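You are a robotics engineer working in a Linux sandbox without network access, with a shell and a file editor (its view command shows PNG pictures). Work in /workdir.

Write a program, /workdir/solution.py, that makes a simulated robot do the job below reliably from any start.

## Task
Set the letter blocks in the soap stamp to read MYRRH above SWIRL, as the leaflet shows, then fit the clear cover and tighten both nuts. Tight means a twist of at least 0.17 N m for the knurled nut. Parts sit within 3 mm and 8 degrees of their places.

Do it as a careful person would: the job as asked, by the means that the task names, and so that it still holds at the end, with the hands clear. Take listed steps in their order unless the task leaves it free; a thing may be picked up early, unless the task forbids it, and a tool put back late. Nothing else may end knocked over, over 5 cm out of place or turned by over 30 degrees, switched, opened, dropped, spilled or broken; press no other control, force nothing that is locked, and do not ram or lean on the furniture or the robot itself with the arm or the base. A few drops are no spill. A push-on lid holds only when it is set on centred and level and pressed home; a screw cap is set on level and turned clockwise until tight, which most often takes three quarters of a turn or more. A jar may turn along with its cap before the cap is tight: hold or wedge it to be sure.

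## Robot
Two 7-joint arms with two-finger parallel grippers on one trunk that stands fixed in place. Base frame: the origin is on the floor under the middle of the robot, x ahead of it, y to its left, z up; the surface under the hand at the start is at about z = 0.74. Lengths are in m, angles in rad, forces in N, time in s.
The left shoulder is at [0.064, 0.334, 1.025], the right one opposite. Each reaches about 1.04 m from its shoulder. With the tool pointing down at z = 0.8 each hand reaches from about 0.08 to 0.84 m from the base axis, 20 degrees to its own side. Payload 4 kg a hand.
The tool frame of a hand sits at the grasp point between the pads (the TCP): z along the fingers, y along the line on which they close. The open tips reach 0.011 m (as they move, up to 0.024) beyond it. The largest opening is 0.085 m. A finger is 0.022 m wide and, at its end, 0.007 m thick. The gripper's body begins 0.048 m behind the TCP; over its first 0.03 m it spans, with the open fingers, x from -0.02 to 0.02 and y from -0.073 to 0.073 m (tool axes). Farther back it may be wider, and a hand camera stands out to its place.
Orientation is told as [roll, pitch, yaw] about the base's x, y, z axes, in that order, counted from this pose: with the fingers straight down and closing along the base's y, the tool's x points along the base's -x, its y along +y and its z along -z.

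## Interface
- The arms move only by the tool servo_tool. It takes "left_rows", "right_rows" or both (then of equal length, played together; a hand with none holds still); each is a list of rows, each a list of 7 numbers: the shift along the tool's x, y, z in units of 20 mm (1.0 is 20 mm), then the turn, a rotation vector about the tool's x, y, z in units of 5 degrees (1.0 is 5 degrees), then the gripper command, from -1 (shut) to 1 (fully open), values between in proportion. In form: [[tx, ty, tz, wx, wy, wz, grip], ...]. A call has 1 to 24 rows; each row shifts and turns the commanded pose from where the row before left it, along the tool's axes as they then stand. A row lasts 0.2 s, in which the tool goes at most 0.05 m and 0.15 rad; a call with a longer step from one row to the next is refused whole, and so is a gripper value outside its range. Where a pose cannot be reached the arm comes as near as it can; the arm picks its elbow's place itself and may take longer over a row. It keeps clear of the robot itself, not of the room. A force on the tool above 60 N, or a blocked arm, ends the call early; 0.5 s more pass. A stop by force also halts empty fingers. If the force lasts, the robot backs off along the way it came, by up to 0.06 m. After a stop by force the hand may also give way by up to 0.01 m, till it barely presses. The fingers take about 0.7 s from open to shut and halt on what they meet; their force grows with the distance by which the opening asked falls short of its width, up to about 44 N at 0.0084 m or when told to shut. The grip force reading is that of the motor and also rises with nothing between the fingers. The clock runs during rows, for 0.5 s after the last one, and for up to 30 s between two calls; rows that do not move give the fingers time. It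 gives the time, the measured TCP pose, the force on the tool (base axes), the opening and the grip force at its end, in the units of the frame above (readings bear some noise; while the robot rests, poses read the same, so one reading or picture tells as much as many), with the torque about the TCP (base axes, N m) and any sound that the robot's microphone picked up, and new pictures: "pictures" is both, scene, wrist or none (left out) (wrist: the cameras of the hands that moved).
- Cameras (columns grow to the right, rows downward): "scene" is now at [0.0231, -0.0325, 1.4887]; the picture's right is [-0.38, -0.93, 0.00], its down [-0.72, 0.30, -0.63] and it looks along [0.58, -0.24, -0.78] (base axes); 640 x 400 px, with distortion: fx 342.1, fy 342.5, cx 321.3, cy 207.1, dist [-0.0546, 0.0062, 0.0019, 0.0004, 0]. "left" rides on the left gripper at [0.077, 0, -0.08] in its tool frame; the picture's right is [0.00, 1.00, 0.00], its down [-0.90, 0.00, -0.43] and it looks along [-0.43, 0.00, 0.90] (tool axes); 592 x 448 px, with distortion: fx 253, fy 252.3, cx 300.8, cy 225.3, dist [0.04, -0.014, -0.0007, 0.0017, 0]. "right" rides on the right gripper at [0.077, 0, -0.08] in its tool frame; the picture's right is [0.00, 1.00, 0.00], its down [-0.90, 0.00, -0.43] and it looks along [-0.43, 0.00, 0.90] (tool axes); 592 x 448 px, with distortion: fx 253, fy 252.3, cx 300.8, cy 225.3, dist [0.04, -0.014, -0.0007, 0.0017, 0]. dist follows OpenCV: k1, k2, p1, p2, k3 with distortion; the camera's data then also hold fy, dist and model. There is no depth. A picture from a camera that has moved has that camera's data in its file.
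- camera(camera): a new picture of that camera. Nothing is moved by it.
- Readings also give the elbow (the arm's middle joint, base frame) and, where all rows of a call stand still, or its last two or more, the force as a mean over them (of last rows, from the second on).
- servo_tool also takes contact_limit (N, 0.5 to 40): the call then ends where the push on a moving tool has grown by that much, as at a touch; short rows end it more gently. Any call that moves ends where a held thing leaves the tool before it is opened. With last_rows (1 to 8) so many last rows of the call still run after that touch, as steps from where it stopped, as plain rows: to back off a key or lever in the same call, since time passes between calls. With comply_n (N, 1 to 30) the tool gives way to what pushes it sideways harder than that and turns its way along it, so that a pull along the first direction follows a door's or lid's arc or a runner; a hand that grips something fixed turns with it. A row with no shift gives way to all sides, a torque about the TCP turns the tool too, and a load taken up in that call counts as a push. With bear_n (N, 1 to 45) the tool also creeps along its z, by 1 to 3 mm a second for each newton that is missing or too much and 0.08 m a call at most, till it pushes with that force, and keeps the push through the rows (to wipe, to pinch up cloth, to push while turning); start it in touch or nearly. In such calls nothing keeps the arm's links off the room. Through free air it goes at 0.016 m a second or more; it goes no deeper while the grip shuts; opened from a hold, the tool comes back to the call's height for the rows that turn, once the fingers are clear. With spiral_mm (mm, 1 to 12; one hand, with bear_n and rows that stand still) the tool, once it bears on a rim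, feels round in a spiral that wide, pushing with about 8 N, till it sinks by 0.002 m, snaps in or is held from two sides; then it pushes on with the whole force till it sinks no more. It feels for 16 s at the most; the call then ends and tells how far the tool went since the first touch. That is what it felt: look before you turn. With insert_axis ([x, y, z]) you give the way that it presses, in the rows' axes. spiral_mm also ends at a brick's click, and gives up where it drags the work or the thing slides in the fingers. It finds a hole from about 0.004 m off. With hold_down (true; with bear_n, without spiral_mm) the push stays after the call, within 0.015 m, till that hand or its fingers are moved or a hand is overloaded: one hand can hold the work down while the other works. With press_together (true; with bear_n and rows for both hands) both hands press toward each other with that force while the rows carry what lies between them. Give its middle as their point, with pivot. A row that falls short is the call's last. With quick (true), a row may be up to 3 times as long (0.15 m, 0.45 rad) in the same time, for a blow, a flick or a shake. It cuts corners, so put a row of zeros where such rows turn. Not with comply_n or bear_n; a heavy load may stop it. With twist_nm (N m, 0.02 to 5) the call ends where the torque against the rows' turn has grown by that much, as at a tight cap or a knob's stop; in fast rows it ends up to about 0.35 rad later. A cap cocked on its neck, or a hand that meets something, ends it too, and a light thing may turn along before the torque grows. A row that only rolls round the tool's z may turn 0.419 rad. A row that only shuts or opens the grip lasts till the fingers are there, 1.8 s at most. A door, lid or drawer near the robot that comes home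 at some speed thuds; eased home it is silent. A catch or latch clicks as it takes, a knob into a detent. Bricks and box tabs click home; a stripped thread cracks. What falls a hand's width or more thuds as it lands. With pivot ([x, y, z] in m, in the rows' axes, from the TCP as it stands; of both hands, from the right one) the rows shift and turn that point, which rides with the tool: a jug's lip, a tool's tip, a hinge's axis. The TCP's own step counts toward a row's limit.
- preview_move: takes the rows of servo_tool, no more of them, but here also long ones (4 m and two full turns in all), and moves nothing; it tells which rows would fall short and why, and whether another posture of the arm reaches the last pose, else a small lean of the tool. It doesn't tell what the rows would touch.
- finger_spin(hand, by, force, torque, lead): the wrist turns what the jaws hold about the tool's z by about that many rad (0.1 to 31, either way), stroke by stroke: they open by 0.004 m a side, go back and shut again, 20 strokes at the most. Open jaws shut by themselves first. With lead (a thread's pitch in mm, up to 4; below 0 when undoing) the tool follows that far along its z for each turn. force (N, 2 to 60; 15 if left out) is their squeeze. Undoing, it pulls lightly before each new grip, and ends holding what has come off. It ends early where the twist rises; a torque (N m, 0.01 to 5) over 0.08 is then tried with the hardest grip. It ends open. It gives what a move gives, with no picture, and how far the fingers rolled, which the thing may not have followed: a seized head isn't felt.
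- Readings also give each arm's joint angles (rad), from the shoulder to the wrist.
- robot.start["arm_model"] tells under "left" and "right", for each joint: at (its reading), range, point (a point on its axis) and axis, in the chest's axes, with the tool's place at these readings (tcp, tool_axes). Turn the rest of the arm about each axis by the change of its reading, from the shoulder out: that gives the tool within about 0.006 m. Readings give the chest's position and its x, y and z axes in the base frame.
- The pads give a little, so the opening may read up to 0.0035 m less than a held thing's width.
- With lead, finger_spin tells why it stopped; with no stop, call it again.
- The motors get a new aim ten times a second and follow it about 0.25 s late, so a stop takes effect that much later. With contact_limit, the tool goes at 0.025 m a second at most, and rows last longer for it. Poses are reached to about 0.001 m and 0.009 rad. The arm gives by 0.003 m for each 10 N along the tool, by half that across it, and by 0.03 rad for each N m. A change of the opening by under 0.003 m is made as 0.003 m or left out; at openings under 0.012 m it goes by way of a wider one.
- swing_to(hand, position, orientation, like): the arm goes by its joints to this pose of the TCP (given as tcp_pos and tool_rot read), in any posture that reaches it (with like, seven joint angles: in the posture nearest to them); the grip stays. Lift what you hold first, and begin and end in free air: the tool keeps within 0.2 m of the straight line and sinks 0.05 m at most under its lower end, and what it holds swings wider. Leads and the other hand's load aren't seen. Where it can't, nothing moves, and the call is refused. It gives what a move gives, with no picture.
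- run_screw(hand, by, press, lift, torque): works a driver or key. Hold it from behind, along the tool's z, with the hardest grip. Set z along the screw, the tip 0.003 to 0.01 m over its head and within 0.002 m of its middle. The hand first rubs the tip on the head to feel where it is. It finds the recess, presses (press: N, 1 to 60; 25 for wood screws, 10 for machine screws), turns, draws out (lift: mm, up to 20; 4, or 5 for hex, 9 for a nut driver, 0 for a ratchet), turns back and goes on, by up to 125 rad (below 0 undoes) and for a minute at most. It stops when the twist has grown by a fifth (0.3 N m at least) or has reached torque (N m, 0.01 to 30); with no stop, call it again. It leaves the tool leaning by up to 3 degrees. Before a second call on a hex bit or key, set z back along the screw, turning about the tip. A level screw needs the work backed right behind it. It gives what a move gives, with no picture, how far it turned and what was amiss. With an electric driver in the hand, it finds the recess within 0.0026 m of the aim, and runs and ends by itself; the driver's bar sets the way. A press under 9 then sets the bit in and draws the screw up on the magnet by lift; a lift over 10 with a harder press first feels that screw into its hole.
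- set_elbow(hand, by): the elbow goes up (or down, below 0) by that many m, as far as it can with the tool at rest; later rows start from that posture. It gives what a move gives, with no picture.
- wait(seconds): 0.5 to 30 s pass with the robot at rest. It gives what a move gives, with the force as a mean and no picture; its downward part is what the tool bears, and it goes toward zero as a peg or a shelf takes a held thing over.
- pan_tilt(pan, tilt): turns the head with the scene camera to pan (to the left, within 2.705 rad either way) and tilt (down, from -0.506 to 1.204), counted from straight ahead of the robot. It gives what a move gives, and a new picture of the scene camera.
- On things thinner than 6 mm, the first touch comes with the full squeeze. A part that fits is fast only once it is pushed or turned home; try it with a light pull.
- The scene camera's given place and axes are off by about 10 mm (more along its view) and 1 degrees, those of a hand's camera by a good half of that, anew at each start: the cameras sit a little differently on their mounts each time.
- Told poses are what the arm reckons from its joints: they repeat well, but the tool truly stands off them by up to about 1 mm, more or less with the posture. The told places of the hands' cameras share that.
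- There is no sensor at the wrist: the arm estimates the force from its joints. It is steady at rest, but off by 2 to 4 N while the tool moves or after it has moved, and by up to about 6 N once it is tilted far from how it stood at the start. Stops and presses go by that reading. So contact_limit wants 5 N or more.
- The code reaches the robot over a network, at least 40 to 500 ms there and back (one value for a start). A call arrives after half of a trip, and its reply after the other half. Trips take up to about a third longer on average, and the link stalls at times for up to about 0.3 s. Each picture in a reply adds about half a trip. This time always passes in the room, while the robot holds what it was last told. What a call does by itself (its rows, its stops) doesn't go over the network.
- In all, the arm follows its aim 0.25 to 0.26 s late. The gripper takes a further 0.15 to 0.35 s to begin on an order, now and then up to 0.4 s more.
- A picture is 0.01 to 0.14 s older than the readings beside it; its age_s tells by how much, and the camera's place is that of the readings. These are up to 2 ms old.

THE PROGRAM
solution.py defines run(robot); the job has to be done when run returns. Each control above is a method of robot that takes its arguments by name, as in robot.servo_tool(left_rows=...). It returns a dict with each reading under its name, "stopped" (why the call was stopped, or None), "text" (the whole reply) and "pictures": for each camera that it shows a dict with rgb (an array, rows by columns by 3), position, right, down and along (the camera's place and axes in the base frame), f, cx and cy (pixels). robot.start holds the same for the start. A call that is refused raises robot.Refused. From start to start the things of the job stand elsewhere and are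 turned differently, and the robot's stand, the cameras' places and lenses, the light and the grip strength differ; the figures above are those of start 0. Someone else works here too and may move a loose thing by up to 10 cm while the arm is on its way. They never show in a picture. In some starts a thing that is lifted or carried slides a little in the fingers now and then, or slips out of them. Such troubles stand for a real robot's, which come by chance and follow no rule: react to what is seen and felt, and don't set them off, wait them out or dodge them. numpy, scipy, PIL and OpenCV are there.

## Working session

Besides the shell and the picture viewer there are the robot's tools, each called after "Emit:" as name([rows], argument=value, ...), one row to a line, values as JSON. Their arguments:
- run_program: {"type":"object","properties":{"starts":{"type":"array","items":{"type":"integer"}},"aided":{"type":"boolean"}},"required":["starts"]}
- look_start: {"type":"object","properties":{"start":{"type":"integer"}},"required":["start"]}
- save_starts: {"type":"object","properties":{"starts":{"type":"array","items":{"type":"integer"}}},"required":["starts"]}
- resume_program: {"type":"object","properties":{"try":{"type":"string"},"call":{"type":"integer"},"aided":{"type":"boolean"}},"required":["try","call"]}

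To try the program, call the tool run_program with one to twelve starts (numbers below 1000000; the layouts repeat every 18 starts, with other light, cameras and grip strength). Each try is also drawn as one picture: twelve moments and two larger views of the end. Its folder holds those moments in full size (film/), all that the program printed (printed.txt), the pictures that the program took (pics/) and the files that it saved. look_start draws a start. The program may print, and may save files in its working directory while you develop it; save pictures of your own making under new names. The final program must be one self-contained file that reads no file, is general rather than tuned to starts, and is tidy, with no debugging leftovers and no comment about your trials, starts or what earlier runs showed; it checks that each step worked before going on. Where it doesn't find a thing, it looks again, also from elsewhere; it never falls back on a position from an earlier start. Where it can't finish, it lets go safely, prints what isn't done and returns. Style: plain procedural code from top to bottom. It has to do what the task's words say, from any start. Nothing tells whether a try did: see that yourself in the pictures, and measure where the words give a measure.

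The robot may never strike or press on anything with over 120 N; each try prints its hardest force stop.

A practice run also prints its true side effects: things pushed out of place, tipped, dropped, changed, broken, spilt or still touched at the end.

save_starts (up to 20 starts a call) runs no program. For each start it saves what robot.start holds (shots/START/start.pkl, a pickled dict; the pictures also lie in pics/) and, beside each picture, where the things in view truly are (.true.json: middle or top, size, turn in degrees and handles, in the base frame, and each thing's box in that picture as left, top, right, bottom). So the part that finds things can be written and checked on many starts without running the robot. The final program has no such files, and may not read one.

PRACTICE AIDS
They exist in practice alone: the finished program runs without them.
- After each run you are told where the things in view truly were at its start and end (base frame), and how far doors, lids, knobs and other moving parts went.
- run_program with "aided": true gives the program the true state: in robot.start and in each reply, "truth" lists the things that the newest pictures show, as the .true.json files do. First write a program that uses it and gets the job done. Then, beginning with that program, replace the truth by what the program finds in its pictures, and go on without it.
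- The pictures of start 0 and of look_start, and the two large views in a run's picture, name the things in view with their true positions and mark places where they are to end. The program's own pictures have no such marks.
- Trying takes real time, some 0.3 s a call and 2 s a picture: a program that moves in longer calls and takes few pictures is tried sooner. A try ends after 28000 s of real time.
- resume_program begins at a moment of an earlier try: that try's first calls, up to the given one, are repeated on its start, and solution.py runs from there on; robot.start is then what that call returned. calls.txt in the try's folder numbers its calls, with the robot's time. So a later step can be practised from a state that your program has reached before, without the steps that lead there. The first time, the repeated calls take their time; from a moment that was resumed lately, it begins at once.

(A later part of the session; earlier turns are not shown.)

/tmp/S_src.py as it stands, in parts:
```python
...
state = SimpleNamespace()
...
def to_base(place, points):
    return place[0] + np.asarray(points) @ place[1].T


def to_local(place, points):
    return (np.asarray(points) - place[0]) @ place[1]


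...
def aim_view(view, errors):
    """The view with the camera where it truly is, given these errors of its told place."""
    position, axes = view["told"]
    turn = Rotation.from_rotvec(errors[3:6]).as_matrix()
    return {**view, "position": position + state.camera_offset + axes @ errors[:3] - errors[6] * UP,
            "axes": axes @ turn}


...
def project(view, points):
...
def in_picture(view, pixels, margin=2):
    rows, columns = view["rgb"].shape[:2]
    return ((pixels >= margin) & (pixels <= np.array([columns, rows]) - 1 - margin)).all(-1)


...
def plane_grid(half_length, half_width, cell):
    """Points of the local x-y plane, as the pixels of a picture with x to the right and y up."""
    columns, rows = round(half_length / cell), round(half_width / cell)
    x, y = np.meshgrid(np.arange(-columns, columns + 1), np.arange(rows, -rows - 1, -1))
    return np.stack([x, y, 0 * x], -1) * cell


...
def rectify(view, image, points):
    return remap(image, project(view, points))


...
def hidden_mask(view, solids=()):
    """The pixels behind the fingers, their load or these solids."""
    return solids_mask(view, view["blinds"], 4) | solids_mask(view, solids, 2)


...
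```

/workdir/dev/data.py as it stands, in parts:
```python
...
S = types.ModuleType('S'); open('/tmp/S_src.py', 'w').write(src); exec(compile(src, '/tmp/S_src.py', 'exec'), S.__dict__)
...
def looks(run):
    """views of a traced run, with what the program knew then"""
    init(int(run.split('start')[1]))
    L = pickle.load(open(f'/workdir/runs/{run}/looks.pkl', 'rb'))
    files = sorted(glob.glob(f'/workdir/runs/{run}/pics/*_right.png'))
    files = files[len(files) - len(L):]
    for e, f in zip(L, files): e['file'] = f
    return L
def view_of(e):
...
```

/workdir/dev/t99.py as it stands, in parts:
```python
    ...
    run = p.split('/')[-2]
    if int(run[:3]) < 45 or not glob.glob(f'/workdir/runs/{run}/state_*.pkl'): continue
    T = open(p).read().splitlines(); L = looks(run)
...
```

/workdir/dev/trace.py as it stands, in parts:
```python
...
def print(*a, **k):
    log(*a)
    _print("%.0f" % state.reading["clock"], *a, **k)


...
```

```bash
cd /workdir; cat src/p3.py
```

```text
# ---------------------------------------------------------------- matching shapes

def peak_offset(before, peak, after):
    """Where a parabola through three evenly spaced values peaks, from the middle one."""
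    bend = before - 2 * peak + after
    return float(np.clip((before - after) / (2 * bend), -0.5, 0.5)) if bend < 0 else 0.0


def best_match(view, image, pattern, guess, reach, turns, cell):
    """Shifts and turns a pattern on its level. Gives the best correlation and the place for it.

    pattern(place) draws the thing as seen from above in its own axes, with pixels of size cell.
    """
    results = []
    for turn in turns:
        place = guess[0], about_z(turn) @ guess[1]
        drawing = pattern(place)
        steps = round(reach / cell)
        grid = plane_grid((drawing.shape[1] // 2 + steps) * cell, (drawing.shape[0] // 2 + steps) * cell, cell)
        scores = cv2.matchTemplate(rectify(view, image, to_base(place, grid)), drawing, cv2.TM_CCOEFF_NORMED)
        row, column = np.unravel_index(scores.argmax(), scores.shape)
        padded = np.pad(scores, 1, mode="reflect")
        x = column - steps + peak_offset(*padded[row + 1, column:column + 3])
        y = steps - row - peak_offset(*padded[row:row + 3, column + 1])
        results.append((float(scores.max()), to_base(place, [x * cell, y * cell, 0])))
    scores = [score for score, _ in results]
    best = int(np.argmax(scores))
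    between = peak_offset(*scores[best - 1:best + 2]) if 0 < best < len(turns) - 1 else 0.0
    turn = np.interp(best + between, range(len(turns)), turns)
    return scores[best], (results[best][1], about_z(turn) @ guess[1])


def silhouette(view, place, parts, half_length, half_width, cell):
    """Convex parts, each with its shade, drawn where the camera sees them on the level of place."""
    canvas = np.zeros(plane_grid(half_length, half_width, cell).shape[:2], np.uint8)
    middle = np.array(canvas.shape[::-1]) // 2
    eye = to_local(place, view["position"])
    for solid, shade in parts:
        rays = to_local(place, solid) - eye
        flat = eye[:2] - rays[:, :2] * eye[2] / np.minimum(rays[:, 2:], -0.01)
        corners = np.round((flat * [1, -1] / cell + middle) * 16).astype(np.int32)
        cv2.fillConvexPoly(canvas, cv2.convexHull(corners), 255 * shade, cv2.LINE_AA, 4)
    return smooth(canvas / 255, 1.0)


def patches(view, material, level, least_area, most_area, known=()):
    """The patches of a material that have such an area, as places on this level with x along their length.

    What lies behind the known solids is left out.
    """
    cell = 1.5 * MM
    below = np.r_[on_level(view, view["centre"] - [0, 60], level)[:2], level]
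    half = min(0.32, 1.3 * (view["position"][2] - level))
    grid = plane_grid(half, half, cell) + below
    mask = (rectify(view, materials(view)[material] * (1 - hidden_mask(view, known)), grid) > 0.5).astype(np.uint8)
    mask = cv2.morphologyEx(closed(mask, 3), cv2.MORPH_OPEN, np.ones((3, 3), np.uint8))
    _, labels, stats, _ = cv2.connectedComponentsWithStats(mask)
    found = [grid[labels == label] for label in range(1, len(stats))
             if least_area < stats[label, 4] * cell ** 2 < most_area]
    return [(points.mean(0), about_z(heading(np.linalg.eigh(np.cov(points.T))[1][:, 2])))
            for points in found if not behind_leaflet(view, points.mean(0))]


def fully_seen(view, solids):
    """Whether these solids lie within the picture, and not behind the fingers."""
    inside = in_picture(view, project(view, np.vstack(solids))).all()
    return inside and not (solids_mask(view, solids) & hidden_mask(view)).any()


# ---------------------------------------------------------------- the leaflets

def paper_rim(view):
    """Points at the back of the table where its plain grey gives way sharply to plain white paper."""
    grid = plane_grid(0.12, 0.27, MM)[::3] + [0.82, view["position"][1], TABLE]
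    colours = np.array([rectify(view, view["rgb"], grid + [shift * MM, 0, 0]) for shift in (-4, -1, 1, 4)])
    before, near, far, after = colours.mean(3)
    sharp = far - near >= np.maximum(cv2.dilate(far - near, np.ones((1, 9), np.uint8)), 0.42 * (after - before))
    plain = np.ptp(colours[[0, 3]], axis=3).max(0) < 0.17
    whiter = (before > 0.55) & (after > np.maximum(0.95, 1.15 * before))
    return grid[sharp & plain & whiter & in_picture(view, project(view, grid), 6)]


def find_leaflets(views):
    """Each leaflet as the place of the middle of its foot, with x outward, and its half length."""
    points, leaflets = np.array([point for view in views for point in paper_rim(view)]), []
    while len(points) > 12:
        lines = []
        for angle in np.radians(np.arange(-12, 12.1, 0.5)):
            depths = points @ about_z(angle)[:, 0]
            near = np.abs(depths[:, None] - depths) < 3 * MM
            lines.append((near.sum(1).max(), angle, near[near.sum(1).argmax()]))
        _, angle, on_line = max(lines, key=lambda line: line[0])
        local = points @ about_z(angle)
        depth = np.median(local[on_line, 0])
        along = np.sort(local[np.abs(local[:, 0] - depth) < 5 * MM, 1])
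        run = max(np.split(along, np.flatnonzero(np.diff(along) > 0.035) + 1), key=len)
        if len(run) < 12 or run[-1] - run[0] < 0.03:
            points = points[~on_line]
            continue
        middle = about_z(angle) @ [depth, (run[0] + run[-1]) / 2, TABLE]
        leaflets.append(((middle, about_z(angle)), (run[-1] - run[0]) / 2))
        points = points[(local[:, 1] < run[0] - 0.06) | (local[:, 1] > run[-1] + 0.06)]
    return leaflets


def leaflet_clearance(points):
    """How far each point stays from the leaning leaflets; below 0 it lies behind one."""
    clearance = np.ones(len(points))
    for foot, half_length in state.leaflets:
        x, y, z = to_local(foot, points).T
        ahead = z * math.sin(LEAFLET_LEAN) - x * math.cos(LEAFLET_LEAN)
        clearance = np.minimum(clearance, np.maximum(ahead, np.abs(y) - half_length))
    return clearance


def behind_leaflet(view, point):
    """Whether the ray to this point meets a leaflet, so that what it shows is only printed."""
    ray = (point - view["position"]) * (view["position"][2] - TABLE) / (view["position"][2] - point[2])
    return (leaflet_clearance(view["position"] + np.linspace(0, 1, 30)[:, None] * ray) < 0).any()


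# ---------------------------------------------------------------- finding the body, and the camera by it

def body_parts(body):
    sockets = [to_base(body, rectangle(SOCKET_LENGTH, SOCKET_WIDTH) + socket) for socket in SOCKETS]
    return [(body_slab(body, 12 * MM), 1)] + [(solid, 0) for solid in sockets + body_solids(body)]


def match_body(view, guess, reach, turns):
    """Looks for the body around a guess. Gives its place, the share of its edges that fit, and these."""
    teal = materials(view)["teal"]
    for cell, reach, turns in ((2 * MM, reach, turns), (1 * MM, 4 * MM, range(-6, 7, 2))):
        _, guess = best_match(view, teal, lambda place: silhouette(
            view, place, body_parts(place), 0.088, 0.052, cell), guess, reach, np.radians(turns), cell)
    return fit_body(view, right_way_round(view, guess))


def right_way_round(view, body):
    """The body's two ends are alike: the blocks that are set tell which is which, else its last place."""
    def fitness(place):
        reads = [match_face(view, seat_place(place, slot), TEXT[slot], 2 * MM, [0])[0] for slot in state.filled]
        kept = place[1][:, 0] @ state.body[1][:, 0] > 0 if state.body else 0
        return sum(read > 0.78 for read in reads) + kept / 2

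    return max((body, (body[0], about_z(math.pi) @ body[1])), key=fitness)


def find_body(views):
    """The body's place in the view that shows it best, or None."""
    best, most = None, 50
    for view in views:
        for patch in patches(view, "teal", TABLE + BODY_HEIGHT, 0.002, 0.02):
            body, share, edges = match_body(view, patch, 0.03, range(0, 360 if state.filled else 180, 8))
            if share > 0.45 and share * len(edges[0]) > most and in_range(view, body[0]):
                best, most = body, share * len(edges[0])
    return best


def camera_offset(views):
    """The shift that brings the camera's told positions in line with the tool's, but for what turns with the hand."""
    shifts = np.vstack([np.c_[np.eye(3), view["told"][1]] for view in views])
    gaps = np.concatenate([view["mount"] - view["told"][0] for view in views])
    return np.linalg.lstsq(shifts, gaps, rcond=None)[0][:3]


def calibrate(views, body):
    """Finds the errors and the body's place that best explain the near views of it. True if they do it well."""
    state.camera_offset = camera_offset(views)
    views = [view for view in views if flat_distance(view["position"], body[0]) < 0.22]
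    fits = [match_body(view, body, 0.03, range(-9, 10, 3)) for view in views]
    seen = [(view, edges) for view, (_, share, edges) in zip(views, fits) if share > 0.6]
    if len(seen) < 5:
        return False

    def place_of(values):
        return level_place(values[7], values[8], TABLE + BODY_HEIGHT, values[9])

    def misfits(values):
        parts = [edge_errors(aim_view(view, values), place_of(values), edges) for view, edges in seen]
        return np.concatenate(parts + [values[:3] / 0.006, values[3:6] / 0.01, values[6:7] / 0.001])

    values = solve(misfits, np.r_[state.errors, body[0][:2], heading(body[1][:, 0])], scale=1.0)
    log("calibrate", len(seen), np.percentile(np.abs(misfits(values)), 85).round(2), (state.camera_offset / MM).round(1))
    if np.percentile(np.abs(misfits(values)), 85) < 1.2:
        state.errors, state.body, state.calibrated = values[:7], place_of(values), True
    return state.calibrated
```

```bash
cd /workdir; ls start0/pics; python3 - <<'EOF'
import cv2, glob, numpy as np
fs = sorted(glob.glob('/workdir/runs/068_start4001/pics/*_right.png'))
print(len(fs))
ims = [cv2.imread(fs[i]) for i in (7, 8, 9, 11)]
top = np.hstack([cv2.resize(i[:330], None, fx=1.3, fy=1.3, interpolation=cv2.INTER_CUBIC) for i in ims[:2]])
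bot = np.hstack([cv2.resize(i[:330], None, fx=1.3, fy=1.3, interpolation=cv2.INTER_CUBIC) for i in ims[2:]])
cv2.imwrite('/tmp/v.png', np.vstack([top, bot]))
EOF
```

```text
000_left.json
000_left.png
000_right.json
000_right.png
000_scene.json
000_scene.png
65
```

View /tmp/v.png

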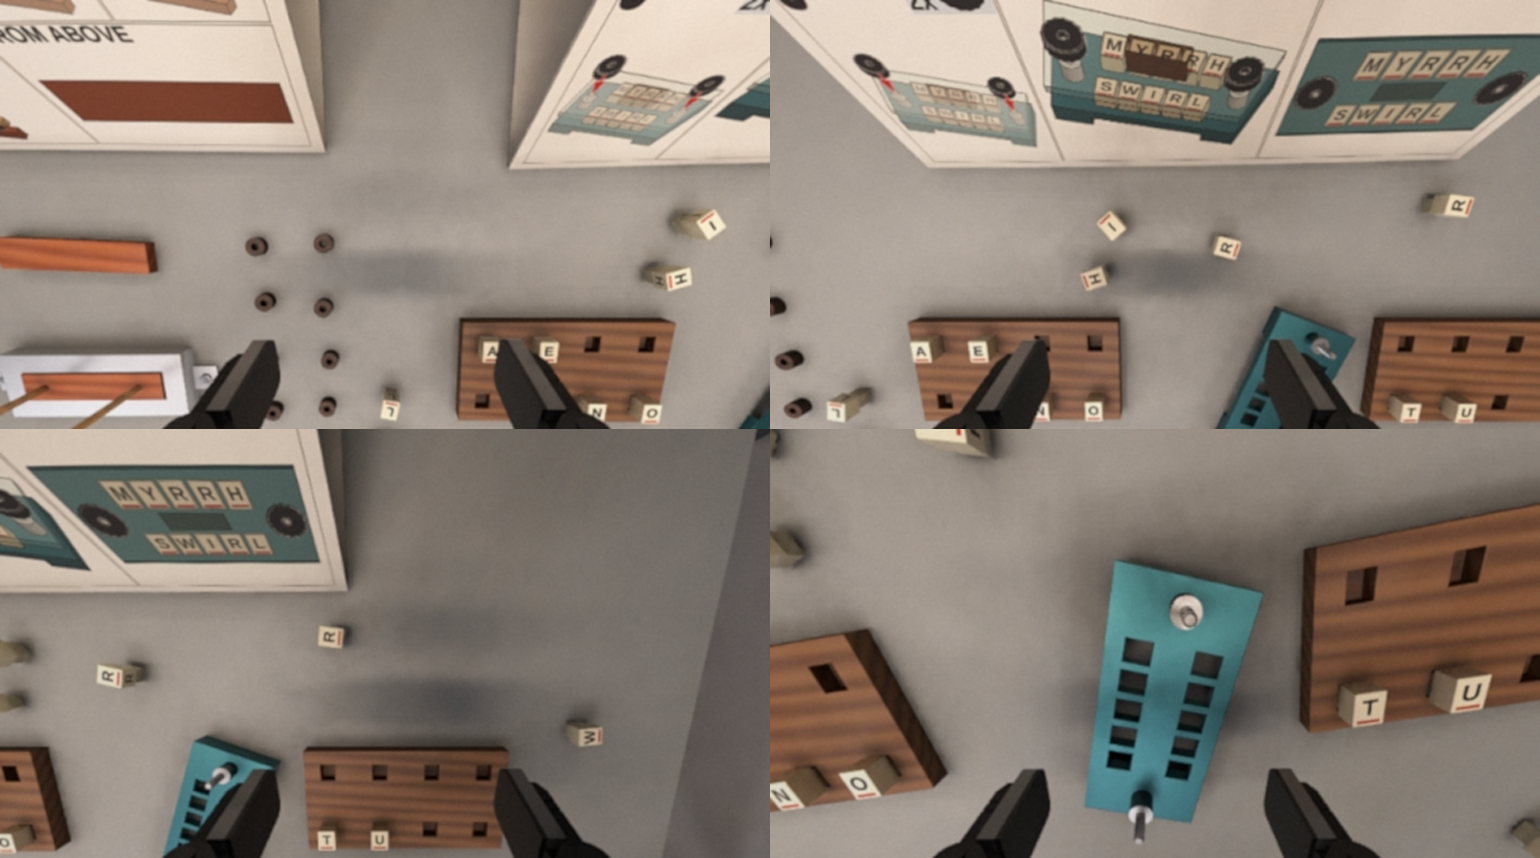

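View /workdir/runs/068_start4001/film.png

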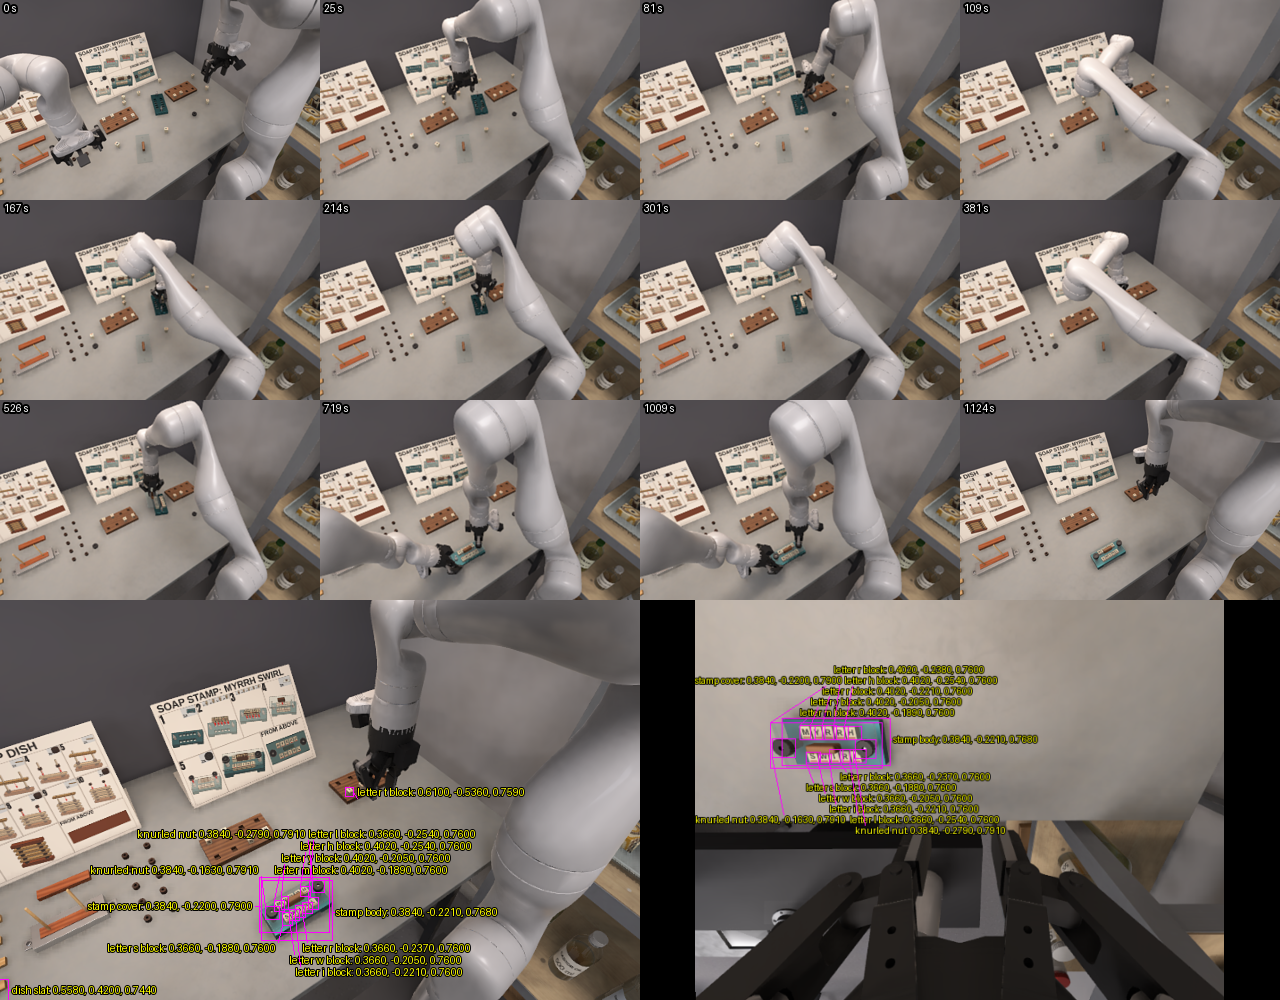

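```bash
cd /workdir/dev; cat > t101.py <<'EOF'
from data import *
import zlib
S.log = lambda *a: None
tiles = []
for run in ('068_start4043', '068_start4033', '068_start2046', '068_start4010', '068_start4001'):
    L = looks(run)
    st = pickle.loads(zlib.decompress(open(sorted(glob.glob(f'/workdir/runs/{run}/state_*.pkl'))[0], 'rb').read()))
    S.state.camera_offset = st.get('camera_offset', np.zeros(3)); S.state.cast = None
    body = st['body']
    views = [S.aim_view(view_of(e), st['errors']) for e in L[:15]]
    for side in (1, -1):
        best = None
        for v in views:
            eye = S.to_local(body, v['position'])
            face = (S.to_base(body, [0, side * 0.035, -0.009]), body[1] @ np.array([[-side, 0, 0], [0, 0, side], [0, 1, 0]], float))
            g = S.to_base(face, S.plane_grid(0.08, 0.018, 0.22e-3))
            if not S.in_picture(v, S.project(v, g)).all(): continue
            q = (side * eye[1] - 0.035) / np.linalg.norm(eye) ** 2 * (1 - S.rectify(v, S.hidden_mask(v), g).mean()) ** 3
            if best is None or q > best[0]: best = (q, S.rectify(v, v['rgb'], g))
        t = (np.sqrt(best[1].clip(0, 1)) * 255).astype(np.uint8)[..., ::-1].copy()
        cv2.putText(t, '%s %d %.1f' % (run[9:], side, best[0]), (2, 14), 0, 0.5, (0, 0, 255), 1); tiles.append(t)
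cv2.imwrite('/tmp/v.png', np.vstack([np.hstack(tiles[i:i + 2]) for i in range(0, len(tiles), 2)]))
EOF
python3 t101.py
```

```text
(no output)
```

View /tmp/v.png

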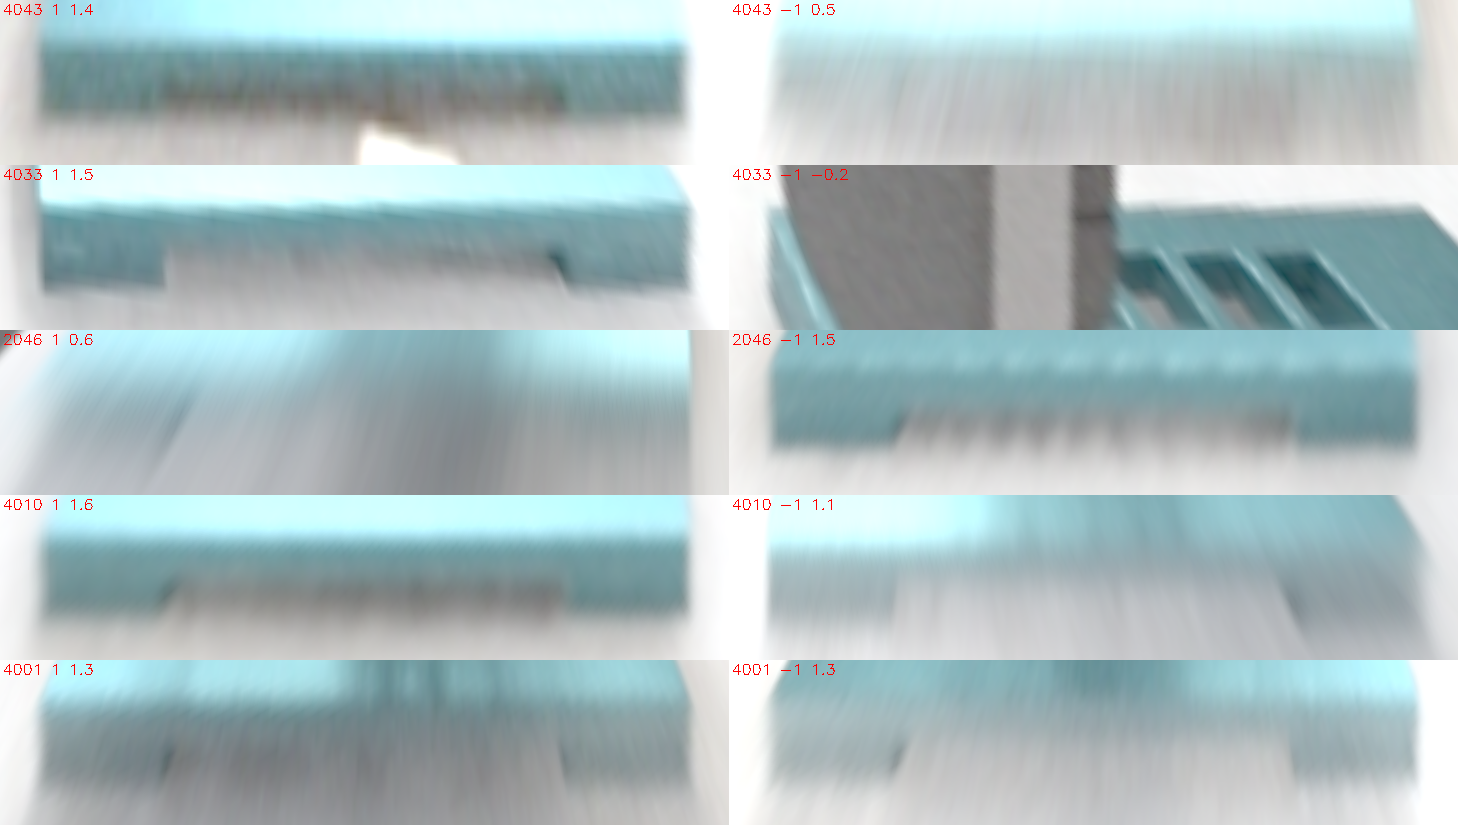

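View /workdir/start0/pics/000_scene.png

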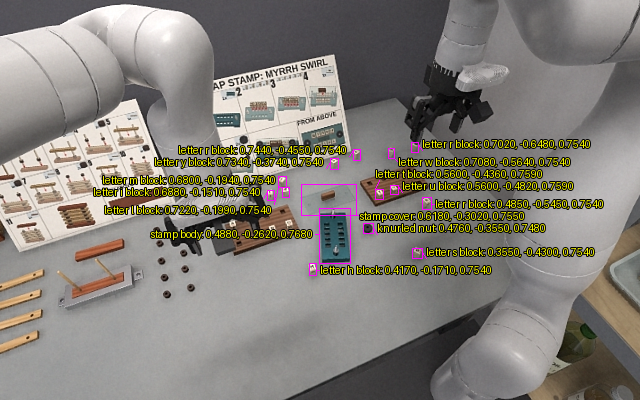

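```bash
cd /workdir; python3 dev/final.py; wc -l solution.py; grep -nE "log\(|open\(|pickle|truth|start[0-9 ]|trial|debug|TODO" solution.py | head; cp solution.py dev/clean_068.py; sed -n 110,400p solution.py
```

```text
2040 lines
2039 solution.py
352:    start = robot.start
486:            "darkness": -np.log(view["rgb"].mean(2) + 0.15)}
1335:    """The cells, as row and column, from start to goal along which the costs add up to the least."""
1350:    """Points from start to goal that keep, where they can, to bare table within easy reach."""

def heading(vector):
    return math.atan2(vector[1], vector[0])


def flat_distance(a, b):
    return math.hypot(a[0] - b[0], a[1] - b[1])


def turn_between(first, second):
    return Rotation.from_matrix(second @ first.T).as_rotvec()


def to_base(place, points):
    return place[0] + np.asarray(points) @ place[1].T


def to_local(place, points):
    return (np.asarray(points) - place[0]) @ place[1]


def within(outer, inner):
    """A place given in the axes of the place outer, as a place in the base frame."""
    return to_base(outer, inner[0]), outer[1] @ inner[1]


def inverse(place):
    return -place[0] @ place[1], place[1].T


def apart(first, second):
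    """The distance and the angle between two places."""
    return np.linalg.norm(first[0] - second[0]), np.linalg.norm(turn_between(first[1], second[1]))


def level_place(x, y, z, yaw):
    return np.array([x, y, z]), about_z(yaw)


def raised(place, height):
    return place[0] + height * UP, place[1]


def drawn_back(tool, distance):
    return tool[0] - distance * tool[1][:, 2], tool[1]


def tool_frame(yaw, lean=0.0):
    """Fingers down with the camera behind them as seen along yaw; a lean above 0 lifts the camera."""
    return about_z(yaw) @ about_y(lean) @ FINGERS_DOWN


def yaw_and_lean(rotation):
    """The inverse of tool_frame."""
    return heading(rotation[:, 1]) - math.pi / 2, math.atan2(rotation[2, 0], -rotation[2, 2])


def box(xs, ys, zs):
    return np.array(list(itertools.product(xs, ys, zs)), float)


def drum(radius, zs, sides=24):
    return np.array([[radius * math.cos(a), radius * math.sin(a), z] for a in turns_round(sides) for z in zs])


# ---------------------------------------------------------------- the arms

def height_error(hand="right"):
    """By how much the hand's position reads too high, as far as that is plausible. Known only for the right hand."""
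    return UP * (np.clip(state.errors[6], 0, 3 * MM) if hand == "right" else 0.0)


def tool_place(hand="right"):
    rotation = Rotation.from_euler("xyz", state.reading[hand + "_tool_rot"]).as_matrix()
    return state.reading[hand + "_tcp_pos"] - height_error(hand), rotation @ FINGERS_DOWN


def joints(hand):
    return np.array(state.reading[hand + "_joint angles"])


def opening(hand="right"):
    return state.reading[hand + "_width"]


def tip_reach(width):
    """How far the finger tips stand beyond the TCP at this opening."""
    return 0.0105 + math.sqrt(0.0571 ** 2 - (0.0376 - (FULL_OPENING - width) / 2) ** 2) - 0.0433


def shoulder(hand):
    return state.chest + state.arms[hand]["point"][1]


def forward_kinematics(hand, angles):
    """The tool's place, and a point on and the axis of each joint."""
    arm = state.arms[hand]
    turns = Rotation.from_rotvec(arm["axis"] * (angles - arm["at"])[:, None]).as_matrix()
    rotation, shift, points, axes = np.eye(3), state.chest, [], []
    for turn, point, axis in zip(turns, arm["point"], arm["axis"]):
        points.append(shift + rotation @ point)
        axes.append(rotation @ axis)
        shift = shift + rotation @ (point - turn @ point)
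        rotation = rotation @ turn
    place = shift + rotation @ arm["tcp"], rotation @ arm["tool_axes"].T
    return place, np.array(points), np.array(axes)


def error_and_jacobian(hand, angles, place):
    """The shift and turn that would take the tool to this place, and how each joint shifts and turns the tool."""
    reached, points, axes = forward_kinematics(hand, angles)
    return (np.r_[place[0] - reached[0], turn_between(reached[1], place[1])],
            np.vstack([np.cross(axes, reached[0] - points).T, axes.T]))


def inverse_kinematics(hand, place, swivel):
    """Elbow-up joint angles for the tool's place with joint 3 at swivel, or None."""
    wrist = place[0] - WRIST_TO_TCP * place[1][:, 2] - shoulder(hand)
    reach = np.linalg.norm(wrist)
    if not 0.24 < reach < UPPER_ARM + FOREARM - 0.008:
        return None
    bend = math.acos((reach ** 2 - UPPER_ARM ** 2 - FOREARM ** 2) / (2 * UPPER_ARM * FOREARM))
    tilt = math.acos(wrist[2] / reach) - math.atan2(FOREARM * math.sin(bend),
                                                    UPPER_ARM + FOREARM * math.cos(bend))
    azimuth = heading(wrist) if hand == "right" else -heading(wrist)
    angles = np.array([azimuth, tilt, 0, bend, 0, max(0.3, math.pi - tilt - bend), 0])
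    reached, _, axes = forward_kinematics(hand, angles)
    angles[6] = turn_between(reached[1], place[1]) @ axes[6]
    for _ in range(40):
        error, jacobian = error_and_jacobian(hand, angles, place)
        error, jacobian = np.r_[error, swivel - angles[2]], np.vstack([jacobian, np.eye(7)[2]])
        if np.abs(error).max() < 1e-4:
            return wrap(angles)
        step = np.linalg.solve(jacobian.T @ jacobian + 1e-6 * np.eye(7), jacobian.T @ error)
        angles = angles + step * min(1.0, 0.4 / np.abs(step).max())
    return None


def posture_ok(hand, angles, slack=0.0):
    """Within the joints' ranges, and with the arm away from the trunk, the shelves and the parked left hand."""
    if angles is None:
        return False
    limits = state.arms[hand]["range"]
    margin = np.array([0.1, 0.1, 0.1, 0.06, 0.15, 0.1, 0.15])
    if (angles < limits[:, 0] + margin).any() or (angles > limits[:, 1] - margin).any() or abs(angles[5]) < 0.15:
        return False
    root, elbow, wrist = forward_kinematics(hand, angles)[1][[1, 3, 5], :2]
    arm = np.vstack([np.linspace(root, elbow, 12), np.linspace(elbow, wrist, 12)])
    return (abs(elbow[1]) < 0.39 + 2 * slack + 1.5 * max(0.0, elbow[0] - 0.3)
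            and np.linalg.norm((arm - SHELF_CORNER).clip(0), axis=1).min() > 0.1 - slack
            and flat_distance(wrist, state.chest) > 0.29
            and (hand == "left" or flat_distance(wrist, PARKING["left"]) > 0.2))


def good_stretch(angles, way):
    """How many places of a way the right arm passes in a good posture, if rows take it there from these angles."""
    for count, place in enumerate(way):
        for _ in range(2):
            error, jacobian = error_and_jacobian("right", angles, place)
            angles = angles + np.linalg.lstsq(jacobian, error, rcond=None)[0]
        if not posture_ok("right", angles, 0.01):
            return count
    return len(way)


def wrist_stays_bent(place):
    """Whether the right wrist is far from straight at this place. Near to that, rows swing the elbow far out."""
    angles = inverse_kinematics("right", place, 0.0)
    return angles is not None and math.cos(angles[4]) * math.sin(angles[5]) > 0.15


def find_posture(hand, places):
    """Joint angles for the first of these places from which the others can be reached too."""
    for swivel in (0.3, 0.6, 0.0, 0.9, -0.3, 1.2):
        first = inverse_kinematics(hand, places[0], swivel)
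        if not posture_ok(hand, first):
            continue
        others = (inverse_kinematics(hand, place, swivel) for place in places[1:])
        if all(posture_ok(hand, q) and np.abs(q - first).max() < 1.0 for q in others):
            return first
    return None


def take_reading(reply):
    """Keeps the readings, and notices when the load has left the fingers."""
    state.reading = {**state.reading, **reply}
    if state.load and (opening() < state.load.width - 7 * MM or "left the" in (reply["stopped"] or "")):
        state.lost_at, state.load, state.aim["right"] = tool_place()[0], None, tool_place()
        raise Mishap("the part slipped out of the fingers")
    return reply


def servo(hand, rows, **options):
    rows = [[float(value) for value in row] for row in rows]
    return take_reading(state.robot.servo_tool(**{hand + "_rows": rows}, **options))


def still_row(hand):
    return [0, 0, 0, 0, 0, 0, state.grip[hand]]


def set_opening(width, hand="right"):
    state.grip[hand] = min(1.0, 2 * width / FULL_OPENING - 1)
    servo(hand, [still_row(hand)])


def rows_between(first, second, step):
    """The equal shifts and turns, each in the tool's own axes, that lead from one place to another."""
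    shift = to_local(first, second[0])
    turn = Rotation.from_matrix(first[1].T @ second[1]).as_rotvec()
    count = max(1, math.ceil(np.linalg.norm(shift) / step), math.ceil(np.linalg.norm(turn) / 0.13))
    turned = Rotation.from_rotvec(np.outer(np.arange(count) / count, turn)).as_matrix()
    return [[*(shift @ axes / count / 0.02), *(np.degrees(turn / count) / 5)] for axes in turned]


def glide(*places, hand="right", step=0.015, **options):
    """Moves the tool on straight lines through these places. True if it was not stopped."""
    rows = [row + [state.grip[hand]] for first, second in zip([state.aim[hand], *places], places)
            for row in rows_between(first, second, step)]
    for first in range(0, len(rows), 24):
        if servo(hand, rows[first:first + 24], **options)["stopped"]:
            state.aim[hand] = tool_place(hand)
            return False
    state.aim[hand] = places[-1]
    return True


def swing(hand, place, angles):
    """Goes by the joints to this place and posture. True if the tool got there."""
    orientation = Rotation.from_matrix(place[1] @ FINGERS_DOWN).as_euler("xyz")
    try:
        reply = state.robot.swing_to(hand=hand, position=(place[0] + height_error(hand)).tolist(),
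                                     orientation=orientation.tolist(), like=angles.tolist())
    except state.robot.Refused:
        return False
    take_reading(reply)
    arrived = np.linalg.norm(tool_place(hand)[0] - place[0]) < 0.004 and not reply["stopped"]
    state.aim[hand] = place if arrived else tool_place(hand)
    return arrived


def begin(robot):
    start = robot.start
    state.robot, state.reading = robot, dict(start)
    state.chest = np.array(start["chest position"])
    state.arms = {hand: {key: np.array(value, float) for key, value in arm.items()}
                  for hand, arm in start["arm_model"].items()}
    # The errors: the camera's shift and turn on its mount, and by how much the arm's heights read too high.
    state.errors, state.camera_offset, state.calibrated = np.zeros(7), np.zeros(3), False
    state.aim = {hand: tool_place(hand) for hand in ("left", "right")}
    state.grip, state.cast = {"left": 1.0, "right": 1.0}, None
    state.leaflets, state.things, state.barred = [], [], []
    state.wood, state.racks = np.zeros((2, *MAP.shape[:2]), np.uint8)
    state.body, state.filled, state.covered, state.nutted = None, [], False, []
    state.load, state.lost_at, state.misses, state.looks_left = None, None, 0, 160


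# ---------------------------------------------------------------- pictures

def aim_view(view, errors):
    """The view with the camera where it truly is, given these errors of its told place."""
    position, axes = view["told"]
    turn = Rotation.from_rotvec(errors[3:6]).as_matrix()
    return {**view, "position": position + state.camera_offset + axes @ errors[:3] - errors[6] * UP,
            "axes": axes @ turn}


def make_view(picture, blinds):
    """A picture with its camera and the solids that block its sight; the bare table is 1 in each colour."""
    told_axes = np.stack([picture["right"], picture["down"], picture["along"]], 1)
    view = aim_view({"rgb": picture["rgb"].astype(np.float32), "blinds": blinds,
                     "told": (np.array(picture["position"]), Rotation.from_matrix(told_axes).as_matrix()),
                     "focal": np.array([picture["f"], picture["fy"]]),
                     "centre": np.array([picture["cx"], picture["cy"]]),
                     "dist": np.array(picture["dist"], float)}, state.errors)
    pixels = project(view, plane_grid(0.24, 0.42, 0.004) + [0.55, -0.3, TABLE]).reshape(-1, 2)
    pixels = pixels[in_picture(view, pixels)].astype(int)
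    colours = view["rgb"][pixels[:, 1], pixels[:, 0]] if len(pixels) > 200 else view["rgb"].reshape(-1, 3)
    light = colours.mean(1).clip(1)
    # The first view shows mostly bare table, which tells the colour cast.
    if state.cast is None:
        state.cast = np.median(colours / light[:, None], axis=0)
    grey = (np.ptp(colours / state.cast, axis=1) < 0.25 * light) & (light > 0.5 * np.percentile(light, 80))
    view["rgb"] /= np.median(colours[grey] if grey.any() else colours, axis=0).clip(1)
    return view


def look():
    """A view from the right hand, along with where the tool's reading puts the camera's mount."""
    picture = state.robot.camera(camera="right")["pictures"]["right"]
    blinds = [to_base(tool_place(), solid) for solid in finger_solids(opening())]
```

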